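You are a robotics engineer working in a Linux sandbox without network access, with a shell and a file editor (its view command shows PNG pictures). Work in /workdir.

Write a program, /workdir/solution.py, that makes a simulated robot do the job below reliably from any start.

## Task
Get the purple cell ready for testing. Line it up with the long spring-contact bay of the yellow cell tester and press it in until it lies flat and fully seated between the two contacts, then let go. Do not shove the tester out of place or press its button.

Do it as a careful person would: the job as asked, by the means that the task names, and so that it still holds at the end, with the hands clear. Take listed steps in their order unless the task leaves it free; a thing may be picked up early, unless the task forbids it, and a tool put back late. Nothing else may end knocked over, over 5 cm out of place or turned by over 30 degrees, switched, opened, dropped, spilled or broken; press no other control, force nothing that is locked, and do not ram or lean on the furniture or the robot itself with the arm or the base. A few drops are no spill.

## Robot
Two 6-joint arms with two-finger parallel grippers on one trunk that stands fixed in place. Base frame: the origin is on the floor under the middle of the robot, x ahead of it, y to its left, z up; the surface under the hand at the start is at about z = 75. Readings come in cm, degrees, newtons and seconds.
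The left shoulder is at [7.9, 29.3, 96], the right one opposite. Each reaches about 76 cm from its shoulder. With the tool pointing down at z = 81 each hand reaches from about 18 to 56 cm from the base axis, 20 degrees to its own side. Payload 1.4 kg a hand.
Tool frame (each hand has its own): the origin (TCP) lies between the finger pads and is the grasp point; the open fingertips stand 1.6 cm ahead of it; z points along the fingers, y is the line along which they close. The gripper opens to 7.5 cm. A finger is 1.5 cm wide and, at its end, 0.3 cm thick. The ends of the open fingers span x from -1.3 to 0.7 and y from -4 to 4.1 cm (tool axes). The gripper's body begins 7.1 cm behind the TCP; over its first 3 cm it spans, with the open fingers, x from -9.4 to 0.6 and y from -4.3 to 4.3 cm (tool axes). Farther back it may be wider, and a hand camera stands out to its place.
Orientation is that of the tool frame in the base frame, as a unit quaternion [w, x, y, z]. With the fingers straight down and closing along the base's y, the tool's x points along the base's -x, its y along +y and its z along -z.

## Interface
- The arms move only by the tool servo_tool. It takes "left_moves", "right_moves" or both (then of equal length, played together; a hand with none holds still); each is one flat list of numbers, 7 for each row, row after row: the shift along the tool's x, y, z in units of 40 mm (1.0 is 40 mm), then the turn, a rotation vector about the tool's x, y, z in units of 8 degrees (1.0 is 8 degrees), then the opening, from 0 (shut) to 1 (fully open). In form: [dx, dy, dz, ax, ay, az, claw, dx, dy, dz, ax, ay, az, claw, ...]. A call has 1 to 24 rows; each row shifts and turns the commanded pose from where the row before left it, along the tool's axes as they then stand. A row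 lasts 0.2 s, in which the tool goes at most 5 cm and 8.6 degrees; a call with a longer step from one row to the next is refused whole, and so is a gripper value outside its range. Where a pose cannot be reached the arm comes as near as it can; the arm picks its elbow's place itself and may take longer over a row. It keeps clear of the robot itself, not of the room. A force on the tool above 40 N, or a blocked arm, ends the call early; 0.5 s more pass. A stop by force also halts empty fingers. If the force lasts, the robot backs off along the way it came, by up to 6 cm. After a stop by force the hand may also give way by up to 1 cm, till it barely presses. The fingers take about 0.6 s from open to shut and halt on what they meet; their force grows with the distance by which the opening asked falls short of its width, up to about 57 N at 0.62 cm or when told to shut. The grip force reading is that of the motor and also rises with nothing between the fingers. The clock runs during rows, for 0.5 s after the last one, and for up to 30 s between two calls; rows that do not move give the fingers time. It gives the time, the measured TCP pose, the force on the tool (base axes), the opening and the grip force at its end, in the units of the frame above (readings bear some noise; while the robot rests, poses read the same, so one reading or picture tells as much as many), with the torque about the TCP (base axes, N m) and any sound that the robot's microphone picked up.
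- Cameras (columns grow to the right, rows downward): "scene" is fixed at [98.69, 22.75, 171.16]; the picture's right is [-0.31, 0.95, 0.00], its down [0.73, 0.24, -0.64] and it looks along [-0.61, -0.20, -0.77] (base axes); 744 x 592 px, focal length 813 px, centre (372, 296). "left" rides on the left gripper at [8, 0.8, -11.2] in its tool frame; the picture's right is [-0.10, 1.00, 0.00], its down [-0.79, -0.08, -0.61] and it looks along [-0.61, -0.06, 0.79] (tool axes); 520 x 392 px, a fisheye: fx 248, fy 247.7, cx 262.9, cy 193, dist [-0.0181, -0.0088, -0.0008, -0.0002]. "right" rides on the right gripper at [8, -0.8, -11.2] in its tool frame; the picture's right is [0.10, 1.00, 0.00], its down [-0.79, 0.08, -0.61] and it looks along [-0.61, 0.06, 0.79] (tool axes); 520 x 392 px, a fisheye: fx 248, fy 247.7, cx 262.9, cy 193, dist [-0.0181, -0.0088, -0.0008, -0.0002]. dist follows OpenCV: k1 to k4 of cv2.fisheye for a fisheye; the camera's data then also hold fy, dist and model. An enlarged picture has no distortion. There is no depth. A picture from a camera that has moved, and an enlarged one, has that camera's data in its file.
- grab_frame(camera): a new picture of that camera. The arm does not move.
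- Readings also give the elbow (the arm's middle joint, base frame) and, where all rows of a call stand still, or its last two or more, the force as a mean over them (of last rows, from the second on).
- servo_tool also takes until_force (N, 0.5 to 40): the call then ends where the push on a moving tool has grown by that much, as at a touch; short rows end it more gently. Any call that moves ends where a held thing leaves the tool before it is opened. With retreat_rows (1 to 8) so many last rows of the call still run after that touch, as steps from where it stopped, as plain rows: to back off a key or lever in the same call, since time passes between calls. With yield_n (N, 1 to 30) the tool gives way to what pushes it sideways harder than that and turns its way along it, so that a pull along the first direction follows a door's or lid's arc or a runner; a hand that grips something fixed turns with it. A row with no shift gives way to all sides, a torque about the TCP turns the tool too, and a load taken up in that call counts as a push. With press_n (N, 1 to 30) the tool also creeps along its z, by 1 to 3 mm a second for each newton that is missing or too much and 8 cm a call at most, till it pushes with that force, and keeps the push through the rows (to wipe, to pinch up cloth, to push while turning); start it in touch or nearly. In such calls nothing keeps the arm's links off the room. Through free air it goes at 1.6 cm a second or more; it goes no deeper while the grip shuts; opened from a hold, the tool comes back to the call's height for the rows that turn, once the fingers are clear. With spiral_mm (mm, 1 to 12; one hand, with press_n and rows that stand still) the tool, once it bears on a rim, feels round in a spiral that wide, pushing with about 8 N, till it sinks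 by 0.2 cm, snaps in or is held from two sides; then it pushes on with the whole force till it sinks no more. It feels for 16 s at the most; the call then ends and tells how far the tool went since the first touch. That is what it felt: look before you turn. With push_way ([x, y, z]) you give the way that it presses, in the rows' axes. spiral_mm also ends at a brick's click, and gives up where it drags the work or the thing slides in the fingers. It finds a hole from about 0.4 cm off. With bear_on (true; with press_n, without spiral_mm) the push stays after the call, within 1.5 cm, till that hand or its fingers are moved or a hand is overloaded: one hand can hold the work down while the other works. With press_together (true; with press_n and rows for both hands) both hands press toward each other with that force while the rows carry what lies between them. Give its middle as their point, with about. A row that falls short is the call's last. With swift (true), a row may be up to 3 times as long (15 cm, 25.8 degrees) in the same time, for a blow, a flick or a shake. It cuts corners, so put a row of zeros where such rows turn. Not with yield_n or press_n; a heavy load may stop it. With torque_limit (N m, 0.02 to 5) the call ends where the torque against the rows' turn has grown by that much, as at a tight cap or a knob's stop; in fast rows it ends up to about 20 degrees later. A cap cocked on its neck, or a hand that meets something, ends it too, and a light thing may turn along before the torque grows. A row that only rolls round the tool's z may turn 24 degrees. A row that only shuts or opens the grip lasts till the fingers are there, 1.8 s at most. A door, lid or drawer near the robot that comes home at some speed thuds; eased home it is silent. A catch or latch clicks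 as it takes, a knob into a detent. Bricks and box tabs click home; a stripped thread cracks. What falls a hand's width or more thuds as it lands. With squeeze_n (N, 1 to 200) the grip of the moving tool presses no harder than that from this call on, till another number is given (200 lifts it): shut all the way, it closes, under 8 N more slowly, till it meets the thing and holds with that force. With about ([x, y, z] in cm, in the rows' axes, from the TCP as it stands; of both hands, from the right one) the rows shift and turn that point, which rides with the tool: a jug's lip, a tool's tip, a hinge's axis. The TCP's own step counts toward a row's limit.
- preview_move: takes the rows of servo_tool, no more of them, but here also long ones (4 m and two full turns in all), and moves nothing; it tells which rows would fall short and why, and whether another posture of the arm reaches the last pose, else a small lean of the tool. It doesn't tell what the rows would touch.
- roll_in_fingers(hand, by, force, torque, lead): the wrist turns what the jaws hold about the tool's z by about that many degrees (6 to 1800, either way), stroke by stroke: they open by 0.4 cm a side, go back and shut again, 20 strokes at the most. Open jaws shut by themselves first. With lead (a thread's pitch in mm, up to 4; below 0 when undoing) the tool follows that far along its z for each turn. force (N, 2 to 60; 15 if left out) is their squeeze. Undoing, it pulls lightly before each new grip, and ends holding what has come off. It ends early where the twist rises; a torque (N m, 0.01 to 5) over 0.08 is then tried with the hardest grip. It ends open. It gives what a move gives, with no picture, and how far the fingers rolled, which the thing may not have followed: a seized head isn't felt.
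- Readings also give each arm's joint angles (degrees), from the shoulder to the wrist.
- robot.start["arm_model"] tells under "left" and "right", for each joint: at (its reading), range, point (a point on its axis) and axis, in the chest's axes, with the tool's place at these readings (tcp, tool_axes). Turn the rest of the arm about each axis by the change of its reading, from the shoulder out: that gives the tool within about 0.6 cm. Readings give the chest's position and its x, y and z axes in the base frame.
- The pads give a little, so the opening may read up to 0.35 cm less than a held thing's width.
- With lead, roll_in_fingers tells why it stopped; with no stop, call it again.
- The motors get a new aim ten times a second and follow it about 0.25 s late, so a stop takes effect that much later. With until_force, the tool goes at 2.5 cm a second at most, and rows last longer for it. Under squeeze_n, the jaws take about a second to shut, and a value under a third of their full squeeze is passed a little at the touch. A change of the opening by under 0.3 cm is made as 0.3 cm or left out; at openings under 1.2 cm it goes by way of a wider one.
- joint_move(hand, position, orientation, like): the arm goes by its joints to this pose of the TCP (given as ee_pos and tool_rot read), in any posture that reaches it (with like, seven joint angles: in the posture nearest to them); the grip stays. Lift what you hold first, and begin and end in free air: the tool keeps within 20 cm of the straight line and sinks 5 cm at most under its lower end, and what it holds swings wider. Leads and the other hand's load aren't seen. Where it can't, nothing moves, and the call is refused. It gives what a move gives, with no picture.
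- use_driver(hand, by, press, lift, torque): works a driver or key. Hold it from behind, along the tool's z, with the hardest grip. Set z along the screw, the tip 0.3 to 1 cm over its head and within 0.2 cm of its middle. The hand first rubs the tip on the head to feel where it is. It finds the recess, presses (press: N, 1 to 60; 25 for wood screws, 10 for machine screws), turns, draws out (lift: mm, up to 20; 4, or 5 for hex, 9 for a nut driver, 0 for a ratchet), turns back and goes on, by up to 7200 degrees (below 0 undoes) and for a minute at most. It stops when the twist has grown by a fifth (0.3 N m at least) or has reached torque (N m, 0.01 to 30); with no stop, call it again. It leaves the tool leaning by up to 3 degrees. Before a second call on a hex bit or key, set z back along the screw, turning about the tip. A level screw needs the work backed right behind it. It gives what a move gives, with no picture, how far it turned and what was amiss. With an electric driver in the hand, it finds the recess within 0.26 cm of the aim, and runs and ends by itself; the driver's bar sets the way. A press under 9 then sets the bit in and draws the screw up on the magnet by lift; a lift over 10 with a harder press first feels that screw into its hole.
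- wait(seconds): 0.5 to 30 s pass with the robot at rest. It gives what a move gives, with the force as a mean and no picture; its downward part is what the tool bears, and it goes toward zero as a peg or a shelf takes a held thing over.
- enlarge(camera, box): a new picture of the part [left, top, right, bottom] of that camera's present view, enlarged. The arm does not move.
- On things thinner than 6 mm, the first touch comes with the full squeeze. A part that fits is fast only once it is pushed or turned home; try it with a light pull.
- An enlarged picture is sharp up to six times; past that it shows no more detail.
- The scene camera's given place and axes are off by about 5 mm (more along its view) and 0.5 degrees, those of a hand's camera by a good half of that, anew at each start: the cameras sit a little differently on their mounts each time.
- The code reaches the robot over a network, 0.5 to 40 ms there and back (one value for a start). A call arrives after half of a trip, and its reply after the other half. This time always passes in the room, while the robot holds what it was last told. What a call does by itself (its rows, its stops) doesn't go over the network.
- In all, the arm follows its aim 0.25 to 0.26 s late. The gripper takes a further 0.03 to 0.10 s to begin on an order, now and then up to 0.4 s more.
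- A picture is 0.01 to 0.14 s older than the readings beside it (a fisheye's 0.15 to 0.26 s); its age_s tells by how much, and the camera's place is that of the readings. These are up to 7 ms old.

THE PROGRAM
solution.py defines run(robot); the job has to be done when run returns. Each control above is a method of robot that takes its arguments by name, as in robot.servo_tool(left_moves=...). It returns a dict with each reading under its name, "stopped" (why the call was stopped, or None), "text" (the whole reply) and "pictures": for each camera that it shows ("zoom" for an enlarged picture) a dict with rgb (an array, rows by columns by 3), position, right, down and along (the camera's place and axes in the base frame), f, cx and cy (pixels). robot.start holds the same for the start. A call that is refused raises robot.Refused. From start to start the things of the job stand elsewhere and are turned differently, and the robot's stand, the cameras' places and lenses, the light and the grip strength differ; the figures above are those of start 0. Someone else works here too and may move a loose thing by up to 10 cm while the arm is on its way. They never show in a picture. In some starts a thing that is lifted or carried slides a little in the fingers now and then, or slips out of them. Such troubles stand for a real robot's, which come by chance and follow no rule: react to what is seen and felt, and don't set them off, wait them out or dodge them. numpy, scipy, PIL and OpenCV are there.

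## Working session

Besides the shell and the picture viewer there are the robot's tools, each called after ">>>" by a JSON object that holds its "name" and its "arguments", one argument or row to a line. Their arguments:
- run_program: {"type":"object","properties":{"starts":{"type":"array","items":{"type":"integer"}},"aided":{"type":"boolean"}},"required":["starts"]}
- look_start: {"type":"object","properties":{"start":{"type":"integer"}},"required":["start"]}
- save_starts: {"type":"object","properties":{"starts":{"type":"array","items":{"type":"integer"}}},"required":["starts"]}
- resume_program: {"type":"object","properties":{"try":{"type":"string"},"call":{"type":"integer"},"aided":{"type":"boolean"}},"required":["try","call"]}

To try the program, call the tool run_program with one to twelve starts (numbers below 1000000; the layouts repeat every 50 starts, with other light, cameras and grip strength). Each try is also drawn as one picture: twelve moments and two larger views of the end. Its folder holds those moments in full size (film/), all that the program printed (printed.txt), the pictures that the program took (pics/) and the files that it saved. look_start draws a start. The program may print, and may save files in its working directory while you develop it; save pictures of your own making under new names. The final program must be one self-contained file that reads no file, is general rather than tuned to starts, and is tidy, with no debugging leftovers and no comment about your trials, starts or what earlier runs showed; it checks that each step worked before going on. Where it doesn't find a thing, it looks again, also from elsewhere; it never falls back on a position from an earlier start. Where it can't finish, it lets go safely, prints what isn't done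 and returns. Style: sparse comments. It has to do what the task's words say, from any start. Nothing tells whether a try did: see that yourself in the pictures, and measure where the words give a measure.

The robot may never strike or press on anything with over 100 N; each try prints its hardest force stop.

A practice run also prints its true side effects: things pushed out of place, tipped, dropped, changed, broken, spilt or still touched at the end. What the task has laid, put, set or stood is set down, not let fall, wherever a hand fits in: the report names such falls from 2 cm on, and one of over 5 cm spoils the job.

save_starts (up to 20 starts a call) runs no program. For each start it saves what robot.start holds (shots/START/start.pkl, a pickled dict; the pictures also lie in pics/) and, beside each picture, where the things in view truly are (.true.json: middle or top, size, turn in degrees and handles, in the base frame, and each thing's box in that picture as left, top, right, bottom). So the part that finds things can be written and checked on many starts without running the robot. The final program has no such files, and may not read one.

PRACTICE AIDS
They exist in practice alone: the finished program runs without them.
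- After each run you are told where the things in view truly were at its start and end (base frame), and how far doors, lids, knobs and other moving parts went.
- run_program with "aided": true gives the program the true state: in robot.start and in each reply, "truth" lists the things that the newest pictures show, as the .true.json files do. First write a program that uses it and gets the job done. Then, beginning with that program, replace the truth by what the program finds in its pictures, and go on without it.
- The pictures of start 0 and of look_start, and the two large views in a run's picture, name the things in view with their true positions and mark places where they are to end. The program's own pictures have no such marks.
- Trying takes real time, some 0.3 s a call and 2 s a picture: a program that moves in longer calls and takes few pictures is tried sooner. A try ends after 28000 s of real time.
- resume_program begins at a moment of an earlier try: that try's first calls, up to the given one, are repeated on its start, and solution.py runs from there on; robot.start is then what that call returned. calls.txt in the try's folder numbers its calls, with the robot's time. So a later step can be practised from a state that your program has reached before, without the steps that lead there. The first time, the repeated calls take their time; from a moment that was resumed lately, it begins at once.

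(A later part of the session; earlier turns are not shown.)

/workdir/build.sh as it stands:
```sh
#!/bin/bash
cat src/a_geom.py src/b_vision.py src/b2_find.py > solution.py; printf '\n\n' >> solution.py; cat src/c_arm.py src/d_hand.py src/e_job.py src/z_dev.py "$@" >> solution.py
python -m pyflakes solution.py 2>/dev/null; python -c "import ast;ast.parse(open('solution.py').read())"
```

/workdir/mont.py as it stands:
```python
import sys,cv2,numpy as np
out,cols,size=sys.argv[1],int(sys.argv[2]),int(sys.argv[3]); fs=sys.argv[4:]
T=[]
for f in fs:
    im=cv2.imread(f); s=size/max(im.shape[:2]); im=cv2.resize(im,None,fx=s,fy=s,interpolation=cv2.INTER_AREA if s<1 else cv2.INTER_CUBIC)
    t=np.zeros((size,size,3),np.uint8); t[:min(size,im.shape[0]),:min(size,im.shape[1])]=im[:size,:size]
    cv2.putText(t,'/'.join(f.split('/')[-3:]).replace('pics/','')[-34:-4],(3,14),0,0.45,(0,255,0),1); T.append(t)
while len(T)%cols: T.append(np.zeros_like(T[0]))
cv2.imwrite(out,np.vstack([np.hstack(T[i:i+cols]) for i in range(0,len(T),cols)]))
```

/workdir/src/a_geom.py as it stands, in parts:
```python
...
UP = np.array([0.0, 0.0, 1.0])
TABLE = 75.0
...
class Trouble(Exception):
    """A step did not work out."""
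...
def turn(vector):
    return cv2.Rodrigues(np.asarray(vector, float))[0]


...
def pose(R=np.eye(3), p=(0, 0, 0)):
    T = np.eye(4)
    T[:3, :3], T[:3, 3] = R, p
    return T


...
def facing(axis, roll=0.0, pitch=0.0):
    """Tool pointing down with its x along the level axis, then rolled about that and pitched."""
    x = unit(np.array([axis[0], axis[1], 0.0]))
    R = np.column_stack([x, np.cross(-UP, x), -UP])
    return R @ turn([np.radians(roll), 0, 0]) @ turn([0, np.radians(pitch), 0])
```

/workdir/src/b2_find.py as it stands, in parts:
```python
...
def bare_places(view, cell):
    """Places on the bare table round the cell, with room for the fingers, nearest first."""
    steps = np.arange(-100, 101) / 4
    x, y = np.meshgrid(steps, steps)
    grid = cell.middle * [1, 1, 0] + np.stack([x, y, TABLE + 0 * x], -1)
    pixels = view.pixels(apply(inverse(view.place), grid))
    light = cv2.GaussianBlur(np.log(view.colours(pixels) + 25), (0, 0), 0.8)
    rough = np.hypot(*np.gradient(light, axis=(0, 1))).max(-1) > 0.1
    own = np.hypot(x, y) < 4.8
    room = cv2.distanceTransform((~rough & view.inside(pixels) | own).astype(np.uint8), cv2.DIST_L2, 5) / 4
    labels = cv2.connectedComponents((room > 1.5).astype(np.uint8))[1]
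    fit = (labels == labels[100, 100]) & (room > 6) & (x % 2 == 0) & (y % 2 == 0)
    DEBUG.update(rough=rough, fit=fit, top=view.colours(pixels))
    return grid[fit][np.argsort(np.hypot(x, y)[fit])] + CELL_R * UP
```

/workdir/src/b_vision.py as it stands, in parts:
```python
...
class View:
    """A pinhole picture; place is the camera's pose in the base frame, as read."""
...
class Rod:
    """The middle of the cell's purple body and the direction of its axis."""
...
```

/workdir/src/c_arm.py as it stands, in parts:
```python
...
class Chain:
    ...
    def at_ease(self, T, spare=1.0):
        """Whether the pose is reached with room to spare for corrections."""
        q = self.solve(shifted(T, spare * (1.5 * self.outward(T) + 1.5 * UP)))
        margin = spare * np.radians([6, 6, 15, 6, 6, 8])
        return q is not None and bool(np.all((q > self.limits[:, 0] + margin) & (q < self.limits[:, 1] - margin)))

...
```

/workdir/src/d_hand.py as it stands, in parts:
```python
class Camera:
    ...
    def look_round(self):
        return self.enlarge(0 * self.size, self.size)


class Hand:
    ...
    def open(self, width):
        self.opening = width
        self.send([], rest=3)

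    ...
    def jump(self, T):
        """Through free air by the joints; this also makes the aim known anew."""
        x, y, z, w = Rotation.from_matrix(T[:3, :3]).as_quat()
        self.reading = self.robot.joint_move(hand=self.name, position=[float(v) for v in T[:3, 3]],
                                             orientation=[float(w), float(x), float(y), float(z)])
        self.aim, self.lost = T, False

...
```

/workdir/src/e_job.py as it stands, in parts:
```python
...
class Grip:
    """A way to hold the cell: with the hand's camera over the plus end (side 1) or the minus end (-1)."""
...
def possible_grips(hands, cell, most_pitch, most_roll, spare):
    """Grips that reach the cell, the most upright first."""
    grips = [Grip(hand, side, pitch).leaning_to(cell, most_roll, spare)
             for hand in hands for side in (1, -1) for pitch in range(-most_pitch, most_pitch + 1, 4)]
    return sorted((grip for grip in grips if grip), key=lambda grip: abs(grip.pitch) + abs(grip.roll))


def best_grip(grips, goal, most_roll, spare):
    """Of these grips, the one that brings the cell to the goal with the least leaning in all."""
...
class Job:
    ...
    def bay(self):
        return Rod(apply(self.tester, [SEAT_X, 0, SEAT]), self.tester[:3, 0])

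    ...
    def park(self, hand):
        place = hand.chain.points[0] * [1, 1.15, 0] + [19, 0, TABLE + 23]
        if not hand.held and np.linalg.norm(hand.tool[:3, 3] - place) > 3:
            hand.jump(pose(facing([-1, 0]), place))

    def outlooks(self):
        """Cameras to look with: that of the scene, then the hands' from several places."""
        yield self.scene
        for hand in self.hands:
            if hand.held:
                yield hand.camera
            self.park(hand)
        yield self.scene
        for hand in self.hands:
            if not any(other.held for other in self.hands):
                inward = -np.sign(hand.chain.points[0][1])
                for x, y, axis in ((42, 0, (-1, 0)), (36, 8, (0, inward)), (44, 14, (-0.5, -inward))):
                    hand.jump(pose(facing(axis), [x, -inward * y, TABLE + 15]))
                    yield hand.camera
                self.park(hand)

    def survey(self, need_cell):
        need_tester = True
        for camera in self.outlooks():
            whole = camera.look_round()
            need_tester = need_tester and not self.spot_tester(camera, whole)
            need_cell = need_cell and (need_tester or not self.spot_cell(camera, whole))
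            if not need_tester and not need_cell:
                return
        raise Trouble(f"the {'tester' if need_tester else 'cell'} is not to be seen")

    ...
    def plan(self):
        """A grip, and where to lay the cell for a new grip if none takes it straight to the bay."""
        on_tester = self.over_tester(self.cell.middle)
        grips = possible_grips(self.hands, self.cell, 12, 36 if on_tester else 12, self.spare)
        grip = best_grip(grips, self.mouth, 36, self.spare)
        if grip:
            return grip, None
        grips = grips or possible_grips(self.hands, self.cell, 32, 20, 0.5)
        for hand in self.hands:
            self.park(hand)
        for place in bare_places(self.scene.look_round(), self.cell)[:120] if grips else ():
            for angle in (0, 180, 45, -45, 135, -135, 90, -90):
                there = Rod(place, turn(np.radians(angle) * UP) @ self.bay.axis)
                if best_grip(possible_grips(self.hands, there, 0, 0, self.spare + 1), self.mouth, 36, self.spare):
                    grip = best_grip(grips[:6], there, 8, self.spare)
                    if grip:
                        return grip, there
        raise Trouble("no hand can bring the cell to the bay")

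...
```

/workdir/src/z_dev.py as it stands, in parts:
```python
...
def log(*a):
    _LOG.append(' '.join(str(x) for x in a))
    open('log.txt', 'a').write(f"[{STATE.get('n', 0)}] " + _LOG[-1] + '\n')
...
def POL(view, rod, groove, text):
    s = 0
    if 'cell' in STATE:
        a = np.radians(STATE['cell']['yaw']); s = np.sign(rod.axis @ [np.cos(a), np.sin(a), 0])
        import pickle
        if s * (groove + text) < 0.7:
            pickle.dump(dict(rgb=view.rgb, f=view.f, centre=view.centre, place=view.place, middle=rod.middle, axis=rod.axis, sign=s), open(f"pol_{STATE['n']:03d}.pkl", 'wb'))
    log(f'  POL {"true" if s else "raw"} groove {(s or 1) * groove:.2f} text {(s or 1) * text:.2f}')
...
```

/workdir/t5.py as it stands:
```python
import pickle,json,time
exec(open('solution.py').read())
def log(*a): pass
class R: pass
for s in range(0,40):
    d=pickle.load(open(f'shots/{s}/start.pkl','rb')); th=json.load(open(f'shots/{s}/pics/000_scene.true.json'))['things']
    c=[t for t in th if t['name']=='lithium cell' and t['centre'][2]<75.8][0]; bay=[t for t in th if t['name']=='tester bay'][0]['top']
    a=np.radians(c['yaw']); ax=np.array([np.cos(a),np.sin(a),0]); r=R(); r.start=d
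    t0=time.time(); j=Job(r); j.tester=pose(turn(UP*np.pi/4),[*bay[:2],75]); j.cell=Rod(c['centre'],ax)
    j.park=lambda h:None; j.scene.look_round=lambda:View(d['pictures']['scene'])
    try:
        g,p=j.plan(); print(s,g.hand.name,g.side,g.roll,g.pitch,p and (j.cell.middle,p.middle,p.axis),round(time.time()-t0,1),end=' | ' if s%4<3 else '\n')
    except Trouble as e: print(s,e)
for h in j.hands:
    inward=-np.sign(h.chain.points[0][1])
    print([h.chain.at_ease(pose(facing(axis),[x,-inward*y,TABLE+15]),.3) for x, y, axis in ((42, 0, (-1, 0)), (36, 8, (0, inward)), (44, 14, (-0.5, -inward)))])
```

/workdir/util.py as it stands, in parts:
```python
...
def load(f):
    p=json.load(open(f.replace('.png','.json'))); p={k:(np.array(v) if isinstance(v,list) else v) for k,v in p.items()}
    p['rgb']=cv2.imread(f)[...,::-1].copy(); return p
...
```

```bash
cd /workdir && python - <<'EOF'
s=open('/workdir/src/e_job.py').read()
i,j=s.index("        for hand in self.hands:\n            if not any(other.held"),s.index("    def survey")
s=s[:i]+'''        for hand in () if any(hand.held for hand in self.hands) else self.hands:
            foot = hand.chain.points[0] * [1, 1, 0]
            for angle in (40, 15, 65):
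                outward = turn(-np.sign(foot[1]) * np.radians(angle) * UP)[:, 0]
                hand.jump(pose(facing(np.cross(UP, outward)), foot + 38 * outward + (TABLE + 15) * UP))
                yield hand.camera
            self.park(hand)

'''+s[j:]
i,j=s.index("        for place in bare_places"),s.index('        raise Trouble("no hand can bring')
s=s[:i]+'''        bearers = [hand for hand in self.hands if best_grip([Grip(hand, 1, 0), Grip(hand, -1, 0)], self.mouth, 36, self.spare)]
        for place in bare_places(self.scene.look_round(), self.cell) if grips else ():
            near = [hand for hand in bearers if 25 < np.linalg.norm((place - hand.chain.points[0])[:2]) < 51]
            for angle in (0, 180, 60, -60, 120, -120) if near else ():
                there = Rod(place, turn(np.radians(angle) * UP) @ self.bay.axis)
                if best_grip(possible_grips(near, there, 0, 0, self.spare + 0.7), self.mouth, 36, self.spare):
                    grip = best_grip(grips[:8], there, 8, self.spare)
                    if grip:
                        return grip, there
'''+s[j:]
open('/workdir/src/e_job.py','w').write(s)
s=open('/workdir/src/b2_find.py').read()
s=s.replace("(room > 6) & (x % 2","(room > 3.5) & (x % 2")
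s=s.replace("np.argsort(np.hypot(x, y)[fit])","np.argsort((np.hypot(x, y) - 4 * np.minimum(room, 7))[fit])")
s=s.replace("with room for the fingers, nearest first","with room for the fingers; near and roomy ones first")
open('/workdir/src/b2_find.py','w').write(s)
s=open('/workdir/t5.py').read()
i=s.index('for h in j.hands')
s=s[:i]+'''for h in j.hands:
    foot=h.chain.points[0]*[1,1,0]
    for angle in (40,15,65):
        outward = turn(-np.sign(foot[1]) * np.radians(angle) * UP)[:, 0]
        T=pose(facing(np.cross(UP, outward)), foot + 38 * outward + (TABLE + 15) * UP); print(T[:3,3],h.chain.at_ease(T,.3))
print(np.degrees(h.chain.limits).T)
rng=np.random.default_rng(0)
for s in (1,17,23,27,31,36,8,24,21,38)*3:
    d=pickle.load(open(f'shots/{s}/start.pkl','rb')); th=json.load(open(f'shots/{s}/pics/000_scene.true.json'))['things']
    c=[t for t in th if t['name']=='lithium cell' and t['centre'][2]<75.8][0]; bay=[t for t in th if t['name']=='tester bay'][0]['top']
    a=rng.uniform(0,6.28); b=rng.uniform(-1.5,.3); ax=np.array([np.cos(a),np.sin(a),0]); r=R(); r.start=d
    t0=time.time(); j=Job(r); j.tester=pose(turn(UP*np.pi/4),[*bay[:2],75]); j.cell=Rod(c['centre']+8*np.array([np.cos(b),np.sin(b),0]),ax)
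    j.park=lambda h:None; j.scene.look_round=lambda:View(d['pictures']['scene'])
    try:
        g,p=j.plan(); print(s,g.hand.name,g.side,g.roll,g.pitch,j.cell.middle,p and (p.middle,p.axis),round(time.time()-t0,1))
    except Trouble as e: print(s,e,j.cell.middle,round(time.time()-t0,1))
'''
open('/workdir/t5.py','w').write(s.replace('for s in range(0,40):','for s in (1,17,27,36):'))
EOF
./build.sh; python t5.py
```

```text
1 right -1 0 0 (array([44.5, -8.1, 75.7]), array([40.5, -6.1, 75.7]), array([0.71, 0.71, 0.  ])) 0.5 | 17 right -1 0 0 (array([48.6, -9.1, 75.7]), array([42.6, -3.1, 75.7]), array([0.71, 0.71, 0.  ])) 0.5 | 27 right 1 0 0 (array([ 41.6, -14.8,  75.7]), array([37.6, -8.8, 75.7]), array([-0.71, -0.71,  0.  ])) 0.4
36 right -1 0 0 (array([ 43.8, -13.2,  75.7]), array([35.8, -9.2, 75.7]), array([0.71, 0.71, 0.  ])) 0.4 | [35.11  5.58 90.  ] True
[42.71 20.17 90.  ] True
[22.06 -4.43 90.  ] True
[35.11 -5.56 90.  ] True
[ 42.71 -20.15  90.  ] True
[22.06  4.45 90.  ] True
[[-148.  -88.    2.  -88.    2. -118.]
 [ 173.  118.  175.   88.  178.  118.]]
1 right 1 0 0 [ 48.73 -14.89  75.7 ] (array([ 34.73, -10.89,  75.7 ]), array([-0.71, -0.71,  0.  ])) 0.4
17 right -1 0 0 [ 49.4  -17.06  75.7 ] (array([39.4 , -7.06, 75.7 ]), array([0.71, 0.71, 0.  ])) 0.3
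23 right -1 0 0 [ 51.72 -12.46  75.7 ] (array([39.72, -4.46, 75.7 ]), array([0.71, 0.71, 0.  ])) 0.4
27 right 1 0 0 [ 49.46 -16.29  75.7 ] (array([39.46, -6.29, 75.7 ]), array([-0.71, -0.71,  0.  ])) 0.4
31 right 1 0 -8 [ 51.27 -10.14  75.7 ] (array([43.27, -2.14, 75.7 ]), array([-0.71, -0.71,  0.  ])) 0.3
36 right -1 0 0 [ 44.41 -21.18  75.7 ] (array([36.41, -9.18, 75.7 ]), array([0.71, 0.71, 0.  ])) 0.4
8 right -1 0 0 [ 42.75 -17.23  75.7 ] (array([ 30.75, -13.23,  75.7 ]), array([0.71, 0.71, 0.  ])) 0.4
24 right 1 0 0 [ 50.12 -10.51  75.7 ] (array([ 36.12, -10.51,  75.7 ]), array([-0.71, -0.71,  0.  ])) 0.4
21 right -1 -8 0 [52.92 -2.81 75.7 ] (array([38.92, -6.81, 75.7 ]), array([0.71, 0.71, 0.  ])) 0.5
38 right -1 0 -12 [ 45.71 -16.49  75.7 ] None 0.3
1 right -1 0 0 [ 46.82 -15.76  75.7 ] (array([ 34.82, -11.76,  75.7 ]), array([0.71, 0.71, 0.  ])) 0.3
17 right 1 4 -12 [ 56.16 -11.73  75.7 ] (array([46.16,  2.27, 75.7 ]), array([-0.71, -0.71,  0.  ])) 0.3
23 right 1 0 0 [ 49.32 -19.39  75.7 ] (array([37.32, -7.39, 75.7 ]), array([-0.71, -0.71,  0.  ])) 0.4
27 right -1 0 0 [ 49.32 -12.7   75.7 ] (array([41.32, -4.7 , 75.7 ]), array([0.71, 0.71, 0.  ])) 0.3
31 right 1 0 0 [ 50.97 -14.19  75.7 ] (array([42.97, -2.19, 75.7 ]), array([-0.71, -0.71,  0.  ])) 0.4
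36 right 1 0 0 [ 49.37 -18.94  75.7 ] (array([35.37, -8.94, 75.7 ]), array([-0.71, -0.71,  0.  ])) 0.4
8 right -1 0 0 [ 49.54 -10.9   75.7 ] (array([39.54, -0.9 , 75.7 ]), array([0.71, 0.71, 0.  ])) 0.3
24 right 1 0 -8 [51.81 -9.57 75.7 ] (array([35.81, -9.57, 75.7 ]), array([-0.71, -0.71,  0.  ])) 0.3
21 left 1 0 -20 [53.96  2.01 75.7 ] (array([41.96,  8.01, 75.7 ]), array([0.71, 0.71, 0.  ])) 0.9
38 right -1 0 -12 [ 45.04 -17.14  75.7 ] None 0.2
1 right 1 0 0 [ 49.34 -14.47  75.7 ] (array([ 35.34, -10.47,  75.7 ]), array([-0.71, -0.71,  0.  ])) 0.4
17 right 1 0 -8 [ 53.62 -15.33  75.7 ] (array([39.62, -7.33, 75.7 ]), array([-0.71, -0.71,  0.  ])) 0.3
23 right 1 0 0 [ 51.76 -12.78  75.7 ] (array([39.76, -4.78, 75.7 ]), array([-0.71, -0.71,  0.  ])) 0.4
27 right -1 0 0 [ 49.03 -17.75  75.7 ] (array([43.03, -3.75, 75.7 ]), array([0.71, 0.71, 0.  ])) 0.4
31 right -1 0 -4 [ 51.4  -11.61  75.7 ] (array([43.4 , -1.61, 75.7 ]), array([0.71, 0.71, 0.  ])) 0.3
36 right -1 0 0 [ 47.65 -20.21  75.7 ] (array([ 35.65, -10.21,  75.7 ]), array([0.71, 0.71, 0.  ])) 0.4
8 right -1 0 0 [ 43.1  -17.18  75.7 ] (array([ 31.1 , -13.18,  75.7 ]), array([0.71, 0.71, 0.  ])) 0.3
24 right -1 0 0 [ 49.78 -10.64  75.7 ] (array([37.78, -8.64, 75.7 ]), array([0.71, 0.71, 0.  ])) 0.4
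21 left 1 0 -20 [53.98  0.67 75.7 ] (array([41.98,  8.67, 75.7 ]), array([0.71, 0.71, 0.  ])) 0.9
38 right -1 0 -12 [ 41.11 -18.99  75.7 ] None 0.3
```

>>> {"name": "run_program", "arguments": {
  "starts": [3,23,27,1,36,5],
  "aided": true
}}

```text
start 3: the program ran to its end; ended at 70 s after 59 calls; force stops 0; side effects: none; picture: runs/016_start3/film.png
truly, at the start (base frame, cm): lithium cell middle [34.0, -10.4, 75.7], turned -132.0 degrees; tester bay top [48.9, 0.6, 76.2], turned 45.0 degrees; left pad reverse key middle [42.6, -24.1, 77.5], slid to -0.0 (shut 0.0, open 0.2); left pad inner key middle [42.7, -26.0, 77.5], slid to -0.0 (shut 0.0, open 0.2); right pad reverse key middle [38.4, -29.2, 77.5], slid to -0.0 (shut 0.0, open 0.2); remote control lid middle [41.0, -26.9, 77.0], turned to -0.0 degrees (shut 0.0, open 125.0); left pad outer key middle [44.6, -23.9, 77.5], slid to -0.0 (shut 0.0, open 0.2); lithium cell middle [39.4, -25.7, 75.9], turned -129.0 degrees; right pad inner key middle [40.2, -29.2, 77.5], slid to -0.0 (shut 0.0, open 0.2); left pad forward key middle [44.6, -25.8, 77.5], slid to -0.0 (shut 0.0, open 0.2); right pad outer key middle [38.6, -31.1, 77.5], slid to -0.0 (shut 0.0, open 0.2); remote control middle [41.1, -27.1, 76.0], turned -129.0 degrees; right pad forward key middle [40.5, -31.0, 77.5], slid to -0.0 (shut 0.0, open 0.2); near small motor middle [39.9, -35.2, 75.8], turned 53.0 degrees; test button middle [48.5, 3.8, 76.5], slid to -0.0 (shut 0.0, open 0.2); cell tester middle [47.0, 2.5, 76.2], turned 45.0 degrees
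truly, at the end (base frame, cm): lithium cell middle [48.9, 0.6, 76.9], turned 45.0 degrees; tester bay top [48.9, 0.6, 76.2], turned 45.0 degrees; test button middle [48.5, 3.8, 76.5], slid to -0.0 (shut 0.0, open 0.2); cell tester middle [47.0, 2.4, 76.2], turned 45.0 degrees; craft stick offcut middle [62.0, 1.9, 75.1], turned -35.0 degrees; craft stick middle [58.3, -11.0, 75.1], turned -132.0 degrees; craft stick middle [60.7, -9.5, 75.1], turned -125.0 degrees; craft stick middle [64.1, -5.2, 75.1], turned -127.0 degrees; craft stick middle [63.1, -8.1, 75.1], turned -132.0 degrees; right pad outer key middle [38.6, -31.1, 77.5], slid to -0.0 (shut 0.0, open 0.2); lithium cell middle [22.0, -45.3, 76.1], turned -134.0 degrees; right pad reverse key middle [38.4, -29.2, 77.5], slid to -0.0 (shut 0.0, open 0.2); right pad forward key middle [40.5, -31.0, 77.5], slid to -0.0 (shut 0.0, open 0.2); right pad inner key middle [40.2, -29.2, 77.5], slid to -0.0 (shut 0.0, open 0.2); cell tray middle [23.7, -47.0, 75.7], turned -135.0 degrees; near gear motor middle [39.0, -37.0, 75.5], turned 71.0 degrees
truly, parts that move: left pad reverse key slides from 0 (shut) to 2 (open) mm: -0 at the start, -0 to -0 on the way, -0 at the end; left pad inner key slides from 0 (shut) to 2 (open) mm: -0 at the start, -0 to -0 on the way, -0 at the end; right pad reverse key slides from 0 (shut) to 2 (open) mm: -0 at the start, -0 to -0 on the way, -0 at the end; remote control lid turns from 0 (shut) to 125 (open) degrees: -0 at the start, -0 to -0 on the way, -0 at the end; left pad outer key slides from 0 (shut) to 2 (open) mm: -0 at the start, -0 to -0 on the way, -0 at the end; right pad inner key slides from 0 (shut) to 2 (open) mm: -0 at the start, -0 to -0 on the way, -0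 at the end; left pad forward key slides from 0 (shut) to 2 (open) mm: -0 at the start, -0 to -0 on the way, -0 at the end; right pad outer key slides from 0 (shut) to 2 (open) mm: -0 at the start, -0 to -0 on the way, -0 at the end
The cell is seated in the tester.
TRUE [0.  0.  1.9] yaw 45.0 bay [48.9, 0.6] 45.0

start 23: the program ran to its end; ended at 130 s after 114 calls; force stops 0; side effects: none; picture: runs/016_start23/film.png
truly, at the start (base frame, cm): lithium cell middle [43.8, -13.6, 75.7], turned -124.0 degrees; tester bay top [59.5, 4.2, 76.2], turned 45.0 degrees; right pad reverse key middle [49.0, -25.7, 77.5], slid to -0.0 (shut 0.0, open 0.2); lithium cell middle [50.0, -22.1, 75.9], turned -129.0 degrees; right pad outer key middle [49.2, -27.5, 77.5], slid to -0.0 (shut 0.0, open 0.2); remote control lid middle [51.6, -23.4, 77.0], turned to -0.0 degrees (shut 0.0, open 125.0); left pad reverse key middle [53.2, -20.6, 77.5], slid to -0.0 (shut 0.0, open 0.2); left pad inner key middle [53.3, -22.4, 77.5], slid to -0.0 (shut 0.0, open 0.2); right pad forward key middle [51.1, -27.5, 77.5], slid to -0.0 (shut 0.0, open 0.2); remote control middle [51.7, -23.5, 76.0], turned -129.0 degrees; left pad outer key middle [55.2, -20.4, 77.5], slid to -0.0 (shut 0.0, open 0.2); left pad forward key middle [55.2, -22.3, 77.5], slid to -0.0 (shut 0.0, open 0.2); near small motor middle [50.5, -31.7, 75.8], turned 53.0 degrees; near gear motor middle [49.6, -33.5, 75.5], turned 71.0 degrees; lithium cell middle [32.6, -41.8, 76.1], turned -134.0 degrees; far small motor middle [58.1, -30.3, 75.8], turned 49.0 degrees
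truly, at the end (base frame, cm): lithium cell middle [59.5, 4.2, 76.9], turned 45.0 degrees; tester bay top [59.5, 4.2, 76.2], turned 45.0 degrees; test button middle [59.1, 7.3, 76.5], slid to -0.0 (shut 0.0, open 0.2); cell tester middle [57.6, 6.0, 76.2], turned 45.0 degrees; craft stick offcut middle [72.6, 5.4, 75.1], turned -35.0 degrees; craft stick middle [68.9, -7.4, 75.1], turned -132.0 degrees; craft stick middle [71.3, -6.0, 75.1], turned -125.0 degrees; craft stick middle [74.7, -1.7, 75.1], turned -127.0 degrees; craft stick middle [73.8, -4.6, 75.1], turned -132.0 degrees; lithium cell middle [32.6, -41.8, 76.1], turned -134.0 degrees; spare motor middle [22.9, -45.6, 75.8], turned -75.0 degrees; cell tray middle [34.3, -43.5, 75.7], turned -135.0 degrees; solder coil middle [24.7, -51.6, 75.4], turned -135.0 degrees; cardboard plate middle [84.1, 6.4, 75.1], turned -131.0 degrees; spare motor middle [16.2, -53.0, 75.8], turned -155.0 degrees; left pad forward key middle [55.2, -22.3, 77.5], slid to -0.0 (shut 0.0, open 0.2)
truly, parts that move: right pad reverse key slides from 0 (shut) to 2 (open) mm: -0 at the start, -0 to -0 on the way, -0 at the end; right pad outer key slides from 0 (shut) to 2 (open) mm: -0 at the start, -0 to -0 on the way, -0 at the end; remote control lid turns from 0 (shut) to 125 (open) degrees: -0 at the start, -0 to -0 on the way, -0 at the end; left pad reverse key slides from 0 (shut) to 2 (open) mm: -0 at the start, -0 to -0 on the way, -0 at the end; left pad inner key slides from 0 (shut) to 2 (open) mm: -0 at the start, -0 to -0 on the way, -0 at the end; right pad forward key slides from 0 (shut) to 2 (open) mm: -0 at the start, -0 to -0 on the way, -0 at the end; left pad outer key slides from 0 (shut) to 2 (open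) mm: -0 at the start, -0 to -0 on the way, -0 at the end; left pad forward key slides from 0 (shut) to 2 (open) mm: -0 at the start, -0 to -0 on the way, -0 at the end
TROUBLE the left arm was stopped: stopped in row 3 (left hand): the held thing left the tool; the commanded pose is now the measured one
The cell is seated in the tester.
TRUE [0.  0.  1.9] yaw 45.0 bay [59.5, 4.2] 45.0

start 27: the program ran to its end; ended at 103 s after 102 calls; force stops 0; side effects: cell purple is still touched; picture: runs/016_start27/film.png
truly, at the start (base frame, cm): lithium cell middle [41.6, -14.8, 75.7], turned 146.0 degrees; tester bay top [55.9, 0.6, 76.2], turned 45.0 degrees; right pad reverse key middle [45.5, -29.2, 77.5], slid to -0.0 (shut 0.0, open 0.2); right pad outer key middle [45.7, -31.1, 77.5], slid to -0.0 (shut 0.0, open 0.2); right pad inner key middle [47.3, -29.2, 77.5], slid to -0.0 (shut 0.0, open 0.2); right pad forward key middle [47.6, -31.0, 77.5], slid to -0.0 (shut 0.0, open 0.2); remote control lid middle [48.1, -26.9, 77.0], turned to -0.0 degrees (shut 0.0, open 125.0); lithium cell middle [46.5, -25.7, 75.9], turned -129.0 degrees; left pad reverse key middle [49.7, -24.1, 77.5], slid to -0.0 (shut 0.0, open 0.2); left pad inner key middle [49.7, -26.0, 77.5], slid to -0.0 (shut 0.0, open 0.2); remote control middle [48.2, -27.1, 76.0], turned -129.0 degrees; left pad forward key middle [51.7, -25.8, 77.5], slid to -0.0 (shut 0.0, open 0.2); left pad outer key middle [51.6, -23.9, 77.5], slid to -0.0 (shut 0.0, open 0.2); near small motor flag middle [46.6, -34.9, 75.8], turned to -0.0 degrees (shut 0.0, open 360.0); near small motor middle [47.0, -35.2, 75.8], turned 53.0 degrees; near gear motor middle [46.0, -37.0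, 75.5], turned 71.0 degrees
truly, at the end (base frame, cm): lithium cell middle [55.1, 0.0, 92.5], turned 26.0 degrees; tester bay top [55.9, 0.6, 76.2], turned 45.0 degrees; test button middle [55.6, 3.8, 76.5], slid to -0.0 (shut 0.0, open 0.2); cell tester middle [54.1, 2.5, 76.2], turned 45.0 degrees; craft stick middle [65.4, -11.0, 75.1], turned -132.0 degrees; craft stick middle [67.8, -9.5, 75.1], turned -125.0 degrees; craft stick middle [71.1, -5.2, 75.1], turned -127.0 degrees; lithium cell middle [29.0, -45.3, 76.1], turned -134.0 degrees; craft stick middle [70.2, -8.1, 75.1], turned -132.0 degrees; cell tray middle [30.8, -47.0, 75.7], turned -135.0 degrees; spare motor middle [19.4, -49.2, 75.8], turned -75.0 degrees; right pad outer key middle [45.7, -31.1, 77.5], slid to -0.0 (shut 0.0, open 0.2); right pad reverse key middle [45.5, -29.2, 77.5], slid to -0.0 (shut 0.0, open 0.2); left pad outer key middle [51.6, -23.9, 77.5], slid to -0.0 (shut 0.0, open 0.2); left pad reverse key middle [49.7, -24.1, 77.5], slid to -0.0 (shut 0.0, open 0.2); near gear motor middle [46.0, -37.0, 75.5], turned 71.0 degrees
truly, parts that move: right pad reverse key slides from 0 (shut) to 2 (open) mm: -0 at the start, -0 to -0 on the way, -0 at the end; right pad outer key slides from 0 (shut) to 2 (open) mm: -0 at the start, -0 to -0 on the way, -0 at the end; right pad inner key slides from 0 (shut) to 2 (open) mm: -0 at the start, -0 to -0 on the way, -0 at the end; right pad forward key slides from 0 (shut) to 2 (open) mm: -0 at the start, -0 to -0 on the way, -0 at the end; remote control lid turns from 0 (shut) to 125 (open) degrees: -0 at the start, -0 to -0 on the way, -0 at the end; left pad reverse key slides from 0 (shut) to 2 (open) mm: -0 at the start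, -0 to -0 on the way, -0 at the end; left pad inner key slides from 0 (shut) to 2 (open) mm: -0 at the start, -0 to -0 on the way, -0 at the end; left pad forward key slides from 0 (shut) to 2 (open) mm: -0 at the start, -0 to -0 on the way, -0 at the end
TROUBLE the cell is out of reach
TROUBLE the cell is out of reach
TROUBLE the cell is not in the fingers
TROUBLE the cell cannot be brought there with this grip
TROUBLE the cell cannot be brought there with this grip
TROUBLE the cell cannot be brought there with this grip
TROUBLE the cell cannot be brought there with this grip
TROUBLE the cell cannot be brought there with this grip
TROUBLE the cell cannot be brought there with this grip
Not done: the cell is not seated, because the cell cannot be brought there with this grip.
TRUE [-0.99  0.14 17.5 ] yaw 26.0 bay [55.9, 0.6] 45.0

start 1: the program ran to its end; ended at 132 s after 113 calls; force stops 0; side effects: none; picture: runs/016_start1/film.png
truly, at the start (base frame, cm): lithium cell middle [44.5, -8.1, 75.7], turned 131.0 degrees; tester bay top [59.5, 4.2, 76.2], turned 45.0 degrees; spare motor middle [23.0, -45.6, 75.8], turned -75.0 degrees; solder coil middle [24.8, -51.6, 75.4], turned -135.0 degrees; lithium cell middle [32.6, -41.8, 76.1], turned -134.0 degrees; cell tray middle [34.3, -43.5, 75.7], turned -135.0 degrees; brass tip cleaner middle [32.5, -55.9, 76.1], turned -135.0 degrees; spare motor middle [16.3, -53.0, 75.8], turned -155.0 degrees; soldering iron middle [30.6, -65.6, 78.9], turned -127.0 degrees; soldering iron stand middle [30.1, -65.3, 77.4], turned -127.0 degrees; test button middle [59.1, 7.4, 76.5], slid to -0.0 (shut 0.0, open 0.2); cell tester middle [57.6, 6.0, 76.2], turned 45.0 degrees; soldering iron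 cord middle [29.2, -72.7, 75.7]; near gear motor middle [49.6, -33.5, 75.5], turned 71.0 degrees; pliers middle [5.2, -66.2, 75.6], turned -123.0 degrees; near small motor flag middle [50.1, -31.3, 75.8], turned to -0.0 degrees (shut 0.0, open 360.0)
truly, at the end (base frame, cm): lithium cell middle [59.5, 4.3, 76.9], turned 45.0 degrees; tester bay top [59.5, 4.3, 76.2], turned 45.0 degrees; test button middle [59.2, 7.4, 76.5], slid to -0.0 (shut 0.0, open 0.2); cell tester middle [57.7, 6.1, 76.2], turned 45.0 degrees; craft stick offcut middle [72.6, 5.5, 75.1], turned -35.0 degrees; craft stick middle [68.9, -7.4, 75.1], turned -132.0 degrees; craft stick middle [71.3, -6.0, 75.1], turned -125.0 degrees; lithium cell middle [32.6, -41.8, 76.1], turned -134.0 degrees; spare motor middle [23.0, -45.6, 75.8], turned -75.0 degrees; cell tray middle [34.3, -43.5, 75.7], turned -135.0 degrees; solder coil middle [24.8, -51.6, 75.4], turned -135.0 degrees; left pad outer key middle [55.2, -20.4, 77.5], slid to -0.0 (shut 0.0, open 0.2); left pad reverse key middle [53.2, -20.5, 77.5], slid to -0.0 (shut 0.0, open 0.2); cardboard plate middle [84.1, 6.4, 75.1], turned -131.0 degrees; spare motor middle [16.3, -53.0, 75.8], turned -155.0 degrees; left pad forward key middle [55.2, -22.3, 77.5], slid to -0.0 (shut 0.0, open 0.2)
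truly, parts that move: test button slides from 0 (shut) to 2 (open) mm: -0 at the start, -0 to -0 on the way, -0 at the end; near small motor flag turns from 0 (shut) to 360 (open) degrees: -0 at the start, -0 to -0 on the way, -0 at the end; right pad outer key slides from 0 (shut) to 2 (open) mm: -0 at the start, -0 to -0 on the way, -0 at the end; right pad reverse key slides from 0 (shut) to 2 (open) mm: -0 at the start, -0 to -0 on the way, -0 at the end; right pad forward key slides from 0 (shut) to 2 (open) mm: -0 at the start, -0 to -0 on the way, -0 at the end; right pad inner key slides from 0 (shut) to 2 (open) mm: -0 at the start, -0 to -0 on the way, -0 at the end; left pad reverse key slides from 0 (shut) to 2 (open) mm: -0 at the start, -0 to -0 on the way, -0 at the end; remote control lid turns from 0 (shut) to 125 (open) degrees: -0 at the start, -0 to -0 on the way, -0 at the end
TROUBLE the left arm was stopped: stopped in row 11 (left hand): the held thing left the tool; the commanded pose is now the measured one
The cell is seated in the tester.
TRUE [0.  0.  1.9] yaw 45.0 bay [59.5, 4.3] 45.0

start 36: the program ran to its end; ended at 262 s after 279 calls; force stops 0; side effects: none; picture: runs/016_start36/film.png
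truly, at the start (base frame, cm): lithium cell middle [43.8, -13.2, 75.7], turned -38.0 degrees; tester bay top [55.9, 0.6, 76.2], turned 45.0 degrees; right pad reverse key middle [45.5, -29.2, 77.5], slid to -0.0 (shut 0.0, open 0.2); lithium cell middle [46.5, -25.7, 75.9], turned -129.0 degrees; left pad reverse key middle [49.7, -24.1, 77.5], slid to -0.0 (shut 0.0, open 0.2); remote control lid middle [48.1, -26.9, 77.0], turned to -0.0 degrees (shut 0.0, open 125.0); right pad outer key middle [45.7, -31.1, 77.5], slid to -0.0 (shut 0.0, open 0.2); left pad inner key middle [49.7, -26.0, 77.5], slid to -0.0 (shut 0.0, open 0.2); right pad forward key middle [47.6, -31.0, 77.5], slid to -0.0 (shut 0.0, open 0.2); left pad outer key middle [51.6, -23.9, 77.5], slid to -0.0 (shut 0.0, open 0.2); remote control middle [48.2, -27.1, 76.0], turned -129.0 degrees; left pad forward key middle [51.7, -25.8, 77.5], slid to -0.0 (shut 0.0, open 0.2); near small motor middle [47.0, -35.2, 75.8], turned 53.0 degrees; near gear motor middle [46.0, -37.0, 75.5], turned 71.0 degrees; far small motor middle [54.5, -33.9, 75.8], turned 49.0 degrees; far gear motor middle [54.0, -35.9, 75.5], turned 41.0 degrees
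truly, at the end (base frame, cm): lithium cell middle [56.0, 0.5, 76.9], turned 36.0 degrees; tester bay top [55.9, 0.5, 76.2], turned 36.0 degrees; test button middle [56.1, 3.7, 76.5], slid to -0.0 (shut 0.0, open 0.2); cell tester middle [54.4, 2.6, 76.2], turned 36.0 degrees; craft stick offcut middle [69.1, 1.9, 75.1], turned -35.0 degrees; craft stick middle [65.4, -11.0, 75.1], turned -132.0 degrees; craft stick middle [67.8, -9.5, 75.1], turned -125.0 degrees; craft stick middle [71.1, -5.2, 75.1], turned -127.0 degrees; craft stick middle [70.2, -8.1, 75.1], turned -132.0 degrees; lithium cell middle [29.0, -45.3, 76.1], turned -134.0 degrees; cell tray middle [30.8, -47.0, 75.7], turned -135.0 degrees; spare motor middle [19.4, -49.2, 75.8], turned -75.0 degrees; cardboard plate middle [80.6, 2.8, 75.1], turned -131.0 degrees; near gear motor middle [46.0, -37.0, 75.5], turned 71.0 degrees; solder coil middle [21.2, -55.2, 75.4], turned -135.0 degrees; near small motor middle [47.0, -35.2, 75.8], turned 53.0 degrees
truly, parts that move: right pad reverse key slides from 0 (shut) to 2 (open) mm: -0 at the start, -0 to -0 on the way, -0 at the end; left pad reverse key slides from 0 (shut) to 2 (open) mm: -0 at the start, -0 to -0 on the way, -0 at the end; remote control lid turns from 0 (shut) to 125 (open) degrees: -0 at the start, -0 to -0 on the way, -0 at the end; right pad outer key slides from 0 (shut) to 2 (open) mm: -0 at the start, -0 to -0 on the way, -0 at the end; left pad inner key slides from 0 (shut) to 2 (open) mm: -0 at the start, -0 to -0 on the way, -0 at the end; right pad forward key slides from 0 (shut) to 2 (open) mm: -0 at the start, -0 to -0 on the way, -0 at the end; left pad outer key slides from 0 (shut) to 2 (open) mm: -0 at the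 start, -0 to -0 on the way, -0 at the end; left pad forward key slides from 0 (shut) to 2 (open) mm: -0 at the start, -0 to -0 on the way, -0 at the end
TROUBLE the cell does not lie between the contacts
TROUBLE the left arm was stopped: stopped in row 13 (left hand): the held thing left the tool; the commanded pose is now the measured one
TROUBLE the left arm was stopped: stopped in row 11 (left hand): the held thing left the tool; the commanded pose is now the measured one
The cell is seated in the tester.
TRUE [ 0.08 -0.06  1.9 ] yaw 36.0 bay [55.9, 0.5] 36.0

start 5: the program ran to its end; ended at 54 s after 49 calls; force stops 0; side effects: none; picture: runs/016_start5/film.png
truly, at the start (base frame, cm): lithium cell middle [31.4, -11.7, 75.7], turned 64.0 degrees; tester bay top [45.3, 4.2, 76.2], turned 45.0 degrees; right pad reverse key middle [34.9, -25.7, 77.5], slid to -0.0 (shut 0.0, open 0.2); left pad reverse key middle [39.0, -20.6, 77.5], slid to -0.0 (shut 0.0, open 0.2); left pad inner key middle [39.1, -22.4, 77.5], slid to -0.0 (shut 0.0, open 0.2); right pad inner key middle [36.7, -25.7, 77.5], slid to -0.0 (shut 0.0, open 0.2); remote control lid middle [37.5, -23.4, 77.0], turned to -0.0 degrees (shut 0.0, open 125.0); right pad outer key middle [35.1, -27.5, 77.5], slid to -0.0 (shut 0.0, open 0.2); left pad outer key middle [41.0, -20.4, 77.5], slid to -0.0 (shut 0.0, open 0.2); left pad forward key middle [41.1, -22.3, 77.5], slid to -0.0 (shut 0.0, open 0.2); right pad forward key middle [36.9, -27.5, 77.5], slid to -0.0 (shut 0.0, open 0.2); lithium cell middle [35.9, -22.1, 75.9], turned -129.0 degrees; remote control middle [37.6, -23.5, 76.0], turned -129.0 degrees; near small motor flag middle [36.0, -31.3, 75.8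], turned to -0.0 degrees (shut 0.0, open 360.0); near small motor middle [36.4, -31.7, 75.8], turned 53.0 degrees; test button middle [45.0, 7.4, 76.5], slid to -0.0 (shut 0.0, open 0.2)
truly, at the end (base frame, cm): lithium cell middle [45.3, 4.2, 76.9], turned 45.0 degrees; tester bay top [45.3, 4.1, 76.2], turned 45.0 degrees; test button middle [45.0, 7.3, 76.5], slid to -0.0 (shut 0.0, open 0.2); cell tester middle [43.5, 6.0, 76.2], turned 45.0 degrees; craft stick offcut middle [58.5, 5.4, 75.1], turned -35.0 degrees; craft stick middle [54.8, -7.4, 75.1], turned -132.0 degrees; craft stick middle [57.2, -6.0, 75.1], turned -125.0 degrees; craft stick middle [60.5, -1.7, 75.1], turned -127.0 degrees; craft stick middle [59.6, -4.6, 75.1], turned -132.0 degrees; right pad outer key middle [35.1, -27.5, 77.5], slid to -0.0 (shut 0.0, open 0.2); lithium cell middle [18.4, -41.8, 76.1], turned -134.0 degrees; right pad reverse key middle [34.9, -25.7, 77.5], slid to -0.0 (shut 0.0, open 0.2); near gear motor middle [35.4, -33.5, 75.5], turned 71.0 degrees; right pad forward key middle [36.9, -27.5, 77.5], slid to -0.0 (shut 0.0, open 0.2); cell tray middle [20.2, -43.5, 75.7], turned -135.0 degrees; near small motor flag middle [36.0, -31.3, 75.8], turned to -0.0 degrees (shut 0.0, open 360.0)
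truly, parts that move: right pad reverse key slides from 0 (shut) to 2 (open) mm: -0 at the start, -0 to -0 on the way, -0 at the end; left pad reverse key slides from 0 (shut) to 2 (open) mm: -0 at the start, -0 to -0 on the way, -0 at the end; left pad inner key slides from 0 (shut) to 2 (open) mm: -0 at the start, -0 to -0 on the way, -0 at the end; right pad inner key slides from 0 (shut) to 2 (open) mm: -0 at the start, -0 to -0 on the way, -0 at the end; remote control lid turns from 0 (shut) to 125 (open) degrees: -0 at the start, -0 to -0 on the way, -0 at the end; right pad outer key slides from 0 (shut) to 2 (open) mm: -0 at the start, -0 to -0 on the way, -0 at the end; left pad outer key slides from 0 (shut) to 2 (open) mm: -0 at the start, -0 to -0 on the way, -0 at the end; left pad forward key slides from 0 (shut) to 2 (open) mm: -0 at the start, -0 to -0 on the way, -0 at the end
The cell is seated in the tester.
TRUE [0.07 0.07 1.9 ] yaw 45.0 bay [45.3, 4.1] 45.0
```

```bash
cd /workdir && cat > lg.sh <<'EOF'
#!/bin/bash
# lg.sh dir [from] [to] [extra filter]
awk -v a=${2:-0} -v b=${3:-9999} '{n=substr($1,2,length($1)-2)+0; if(n>=a&&n<=b)print}' runs/$1/log.txt | grep -v "tester n\|loose share\|POL${4:+\|$4}" | sed 's/ bay \[.*//; s/the commanded pose.*//; s/  */ /g' | cut -c1-170
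EOF
chmod +x lg.sh; ./lg.sh 016_start27 | head -70; echo; ./lg.sh 016_start23 0 60 "down"
```

```text
[2] tester [55.22 0.47 75. ] [0.71 0.71 0. ]
[3] cell [ 41.31 -14.67 76.77] [-0.84 0.54 -0.02] 2.9
[6] plan right 1 0 0 (array([ 34.6 , -11.25, 75.7 ]), array([-0.71, -0.71, 0. ]))
[8] cell [ 41.69 -14.61 75.61] [-0.82 0.57 -0.05] 3.9
[10] cell [ 41.56 -14.56 75.84] [-0.82 0.57 0. ] 5.4
[13] down [ 0.07 -0. 0.24] [ 0.18 0.71 -0.24 0.15 0.11 0.15] 2.0
[14] down [ 0.05 -0.01 0.02] [ 0.24 0.98 -0.26 0.06 0.27 0.21] 1.9
[15] down [-0.03 -0.02 -0.25] [ 0.22 1.14 -0.19 -0.23 0.2 0.3 ] 2.9
[16] down [-0.02 -0.01 -0.27] [ 0.25 1.81 -0.4 -0.5 0.26 0.33] 5.8
[17] down [-0.02 -0.01 -0.3 ] [ 0.27 2.36 -0.42 -0.95 0.31 0.36] 7.2
[19] shut 1.3 [ 0.07 -0.09 -0.22]
[20] held [-0.37 0.14 0.81] [ 1. 0.01 -0.01] 0.59 1.3
[23] held [-0.41 0.09 1. ] [1. 0.01 0.01] 0.55 1.3
[23] carry 1.0 0 0.7339040480207023
[25] held [-0.37 -0.02 0.84] [ 1. 0. -0.02] 0.59 1.3
[27] down [-0.16 -0.15 1.07] [-0.16 0.5 -0.46 0.37 0.06 -0.18] 1.0
[28] down [-0.13 -0.19 0.59] [-0.01 0.56 -0.71 0.31 0.25 -0.04] 1.1
[29] down [-0.1 -0.14 0.31] [ 0.21 0.69 -0.62 -0.3 0.53 0.18] 2.6
[30] down [-0.08 -0.1 0.31] [ 0.24 1.18 -0.45 -1.24 0.5 0.2 ] 3.3
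[31] down [-0.08 -0.07 0.27] [ 0.3 1.77 -0.53 -1.83 0.6 0.26] 5.1
[39] tester [55.22 0.47 75. ] [ 0.71 0.71 -0. ]
[40] cell [ 34.36 -11.35 76.71] [-0.7 -0.71 0. ] 6.5
[40] plan left 1 0 0 None
[44] cell [ 41.88 -13.1 77.71] [-0.7 -0.72 0.06] 1.5
[44] TROUBLE the cell is out of reach TRUE [-16.55 1.56 0.7 ] yaw -135.0
[47] tester [55.22 0.47 75. ] [0.71 0.71 0. ]
[48] cell [42.75 -9.83 76.63] [-0.71 -0.7 0. ] 2.4
[48] plan left 1 8 0 None
[50] cell [ 42.7 -12.93 77.74] [-0.7 -0.71 0.04] 3.5
[52] cell [ 44.24 -14.79 79.79] [-0.7 -0.71 0.04] 3.5
[52] TROUBLE the cell is out of reach TRUE [-16.55 1.56 0.7 ] yaw -135.0
[55] tester [55.22 0.47 75. ] [ 0.71 0.71 -0. ]
[56] cell [42.74 -9.83 76.61] [-0.71 -0.7 0. ] 1.3
[56] plan left 1 12 0 None
[58] cell [ 41.24 -11.78 76.04] [-0.7 -0.71 0.05] 2.9
[60] cell [ 42.17 -12.86 77.68] [-0.7 -0.71 0.05] 3.7
[68] down [-0.06 0.15 0.05] [ 0.09 0.69 0.12 -0.11 0.18 0.02] 1.1
[69] down [-0.11 0.11 -0.15] [ 0.1 0.72 0.63 -1.13 0.22 0.16] 1.4
[70] down [-0.05 0.14 -0.16] [ 0.17 1.2 0.67 -1.87 0.23 0.14] 3.6
[71] down [-0.08 0.08 -0.22] [ 0.16 1.48 0.99 -2.75 0.19 0.15] 4.6
[74] down [ 0.08 -0.05 -0.12] [ 0.15 0.92 -0.19 -0.19 0.17 0.24] 1.6
[75] down [ 0.04 -0.15 -0.12] [ 0.05 1.11 0.34 -0.7 0.1 0.14] 3.7
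[77] shut 1.29 [ 0.09 -0.15 0.23]
[78] held [-0.47 0.06 1.13] [1. 0.01 0.01] 0.66 1.29
[81] held [-0.48 0.08 1.14] [1. 0. 0.01] 0.63 1.29
[81] carry 1.0 -12 0.4317816585156616
[84] held [-1.1 0.22 2.19] [0.82 0.02 0.57] 0.34 1.29
[84] at [-0.61 2.37 4.66] [ -0. -33.65 4.66] lead [-0.21 0.2 0.5 -0.25 0.28 -0.26] -0.66 TRUE [0. 2.4 5.8] yaw 44.0
[86] held [-0.58 0.19 1.13] [1. 0. 0.02] 0.61 1.29
[86] at [-0.18 -0.19 8.14] [ 0. 32.26 -6.29] lead [ 0.15 -0.54 0.46 -0.31 0.69 0.2 ] 0.53 TRUE [-0.14 -0.28 8.1 ] yaw 52.0
[88] held [0.7 0.2 1.51] [ 0.63 0.01 -0.78] 0.59 1.29
[88] at [-1.82 0.75 8.58] [-0. 51.45 -8.16] lead [-0.26 -0.7 -0.33 0.11 -0. -0.16] -2.56 TRUE [-3.04 0.78 9. ] yaw 47.0
[90] held [0.7 0.2 1.51] [ 0.63 0.01 -0.78] 0.0 1.29
[90] TROUBLE the cell is not in the fingers TRUE [-1.06 0.21 17.5 ] yaw 26.0
[92] tester [55.22 0.47 75. ] [ 0.71 0.71 -0. ]
[92] TROUBLE the cell cannot be brought there with this grip TRUE [-1.06 0.21 17.5 ] yaw 26.0
[94] tester [55.22 0.47 75. ] [ 0.71 0.71 -0. ]
[94] TROUBLE the cell cannot be brought there with this grip TRUE [-1.06 0.21 17.5 ] yaw 26.0
[96] tester [55.22 0.47 75. ] [0.71 0.71 0. ]
[96] TROUBLE the cell cannot be brought there with this grip TRUE [-1.06 0.21 17.5 ] yaw 26.0
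[98] tester [55.22 0.47 75. ] [0.71 0.71 0. ]
[98] TROUBLE the cell cannot be brought there with this grip TRUE [-1.06 0.21 17.5 ] yaw 26.0
[100] tester [55.22 0.47 75. ] [0.71 0.71 0. ]
[100] TROUBLE the cell cannot be brought there with this grip TRUE [-0.99 0.14 17.5 ] yaw 26.0
[102] tester [55.22 0.47 75. ] [ 0.71 0.71 -0. ]
[102] TROUBLE the cell cannot be brought there with this grip TRUE [-0.99 0.14 17.5 ] yaw 26.0

[2] tester [60.12 4.19 75. ] [ 0.71 0.7 -0. ]
[3] cell [ 44.4 -13.36 75.41] [-0.58 -0.82 -0.02] 2.6
[3] plan left 1 12 8 None
[6] cell [ 43.57 -14.57 76.26] [-0.56 -0.83 0.04] 4.1
[8] cell [ 43.45 -14.58 76.31] [-0.56 -0.83 0.02] 5.6
[22] shut 1.29 [ 0.19 -0.24 0.19]
[23] held [-0.02 -0.16 0.77] [ 0.46 -0.01 0.89] 0.24 1.29
[25] STOPPED stopped in row 3 (left hand): the held thing left the tool; 
[25] TROUBLE the left arm was stopped: stopped in row 3 (left hand): the held thing left the tool; 
[29] tester [60.12 4.19 75. ] [ 0.71 0.7 -0. ]
[30] cell [ 43.13 -14.77 75.29] [-0.59 -0.81 0.03] 6.7
[32] plan right 1 0 0 (array([37.39, -8.92, 75.7 ]), array([-0.71, -0.7 , -0. ]))
[34] cell [ 42.55 -13.77 75.46] [-0.67 -0.74 -0.07] 7.0
[36] cell [ 42.23 -13.67 75.32] [-0.67 -0.74 -0.08] 8.0
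[48] shut 1.29 [ 0.04 -0.12 0.28]
[49] held [-0.1 -0.01 1.23] [1. 0. 0.] 0.59 1.29
[52] held [-0.07 -0.02 1.2 ] [1. 0. 0.] 0.58 1.29
[52] carry 1.0 0 0.12290261969628191
[54] held [-0.09 0. 1.16] [ 1. -0. 0.] 0.59 1.29
```

```bash
cd /workdir && ls runs/016_start27/pics | grep zoom.png | tr '\n' ' '; echo; ls runs/016_start23/pics | grep zoom.png | head -14| tr '\n' ' '; echo; sed -n '48,53p;82,90p' runs/016_start27/calls.txt | cut -c1-100; df -h /workdir | tail -1; nproc
```

```text
001_zoom.png 002_zoom.png 003_zoom.png 006_zoom.png 009_zoom.png 011_zoom.png 023_zoom.png 026_zoom.png 029_zoom.png 044_zoom.png 045_zoom.png 046_zoom.png 052_zoom.png 054_zoom.png 055_zoom.png 056_zoom.png 059_zoom.png 061_zoom.png 063_zoom.png 064_zoom.png 065_zoom.png 068_zoom.png 070_zoom.png 091_zoom.png 095_zoom.png 099_zoom.png 102_zoom.png 104_zoom.png 107_zoom.png 108_zoom.png 109_zoom.png 110_zoom.png 111_zoom.png 112_zoom.png 113_zoom.png 114_zoom.png 115_zoom.png 116_zoom.png 117_zoom.png 118_zoom.png 119_zoom.png 
001_zoom.png 002_zoom.png 003_zoom.png 007_zoom.png 009_zoom.png 027_zoom.png 033_zoom.png 034_zoom.png 035_zoom.png 037_zoom.png 040_zoom.png 042_zoom.png 057_zoom.png 061_zoom.png 
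48 51.6 s enlarge
49 54.1 s servo_tool
50 54.1 s enlarge
51 55.7 s servo_tool
52 55.7 s enlarge
53 57.1 s servo_tool
82 88.3 s servo_tool
83 92.5 s servo_tool
84 92.5 s enlarge
85 94.9 s servo_tool
86 94.9 s enlarge
87 97.2 s servo_tool
88 97.2 s enlarge
89 100.4 s servo_tool
90 100.5 s enlarge
/dev/vda        252G  1.9G   80G   3% /
2
```

```bash
cd /workdir && P=runs/016_start27/pics; Q=runs/016_start23/pics; python mont.py pics/m.png 4 440 $P/052_zoom.png $P/059_zoom.png $P/061_zoom.png $P/070_zoom.png $P/099_zoom.png $P/102_zoom.png $P/104_zoom.png $Q/027_zoom.png
```

```text
(no output)
```

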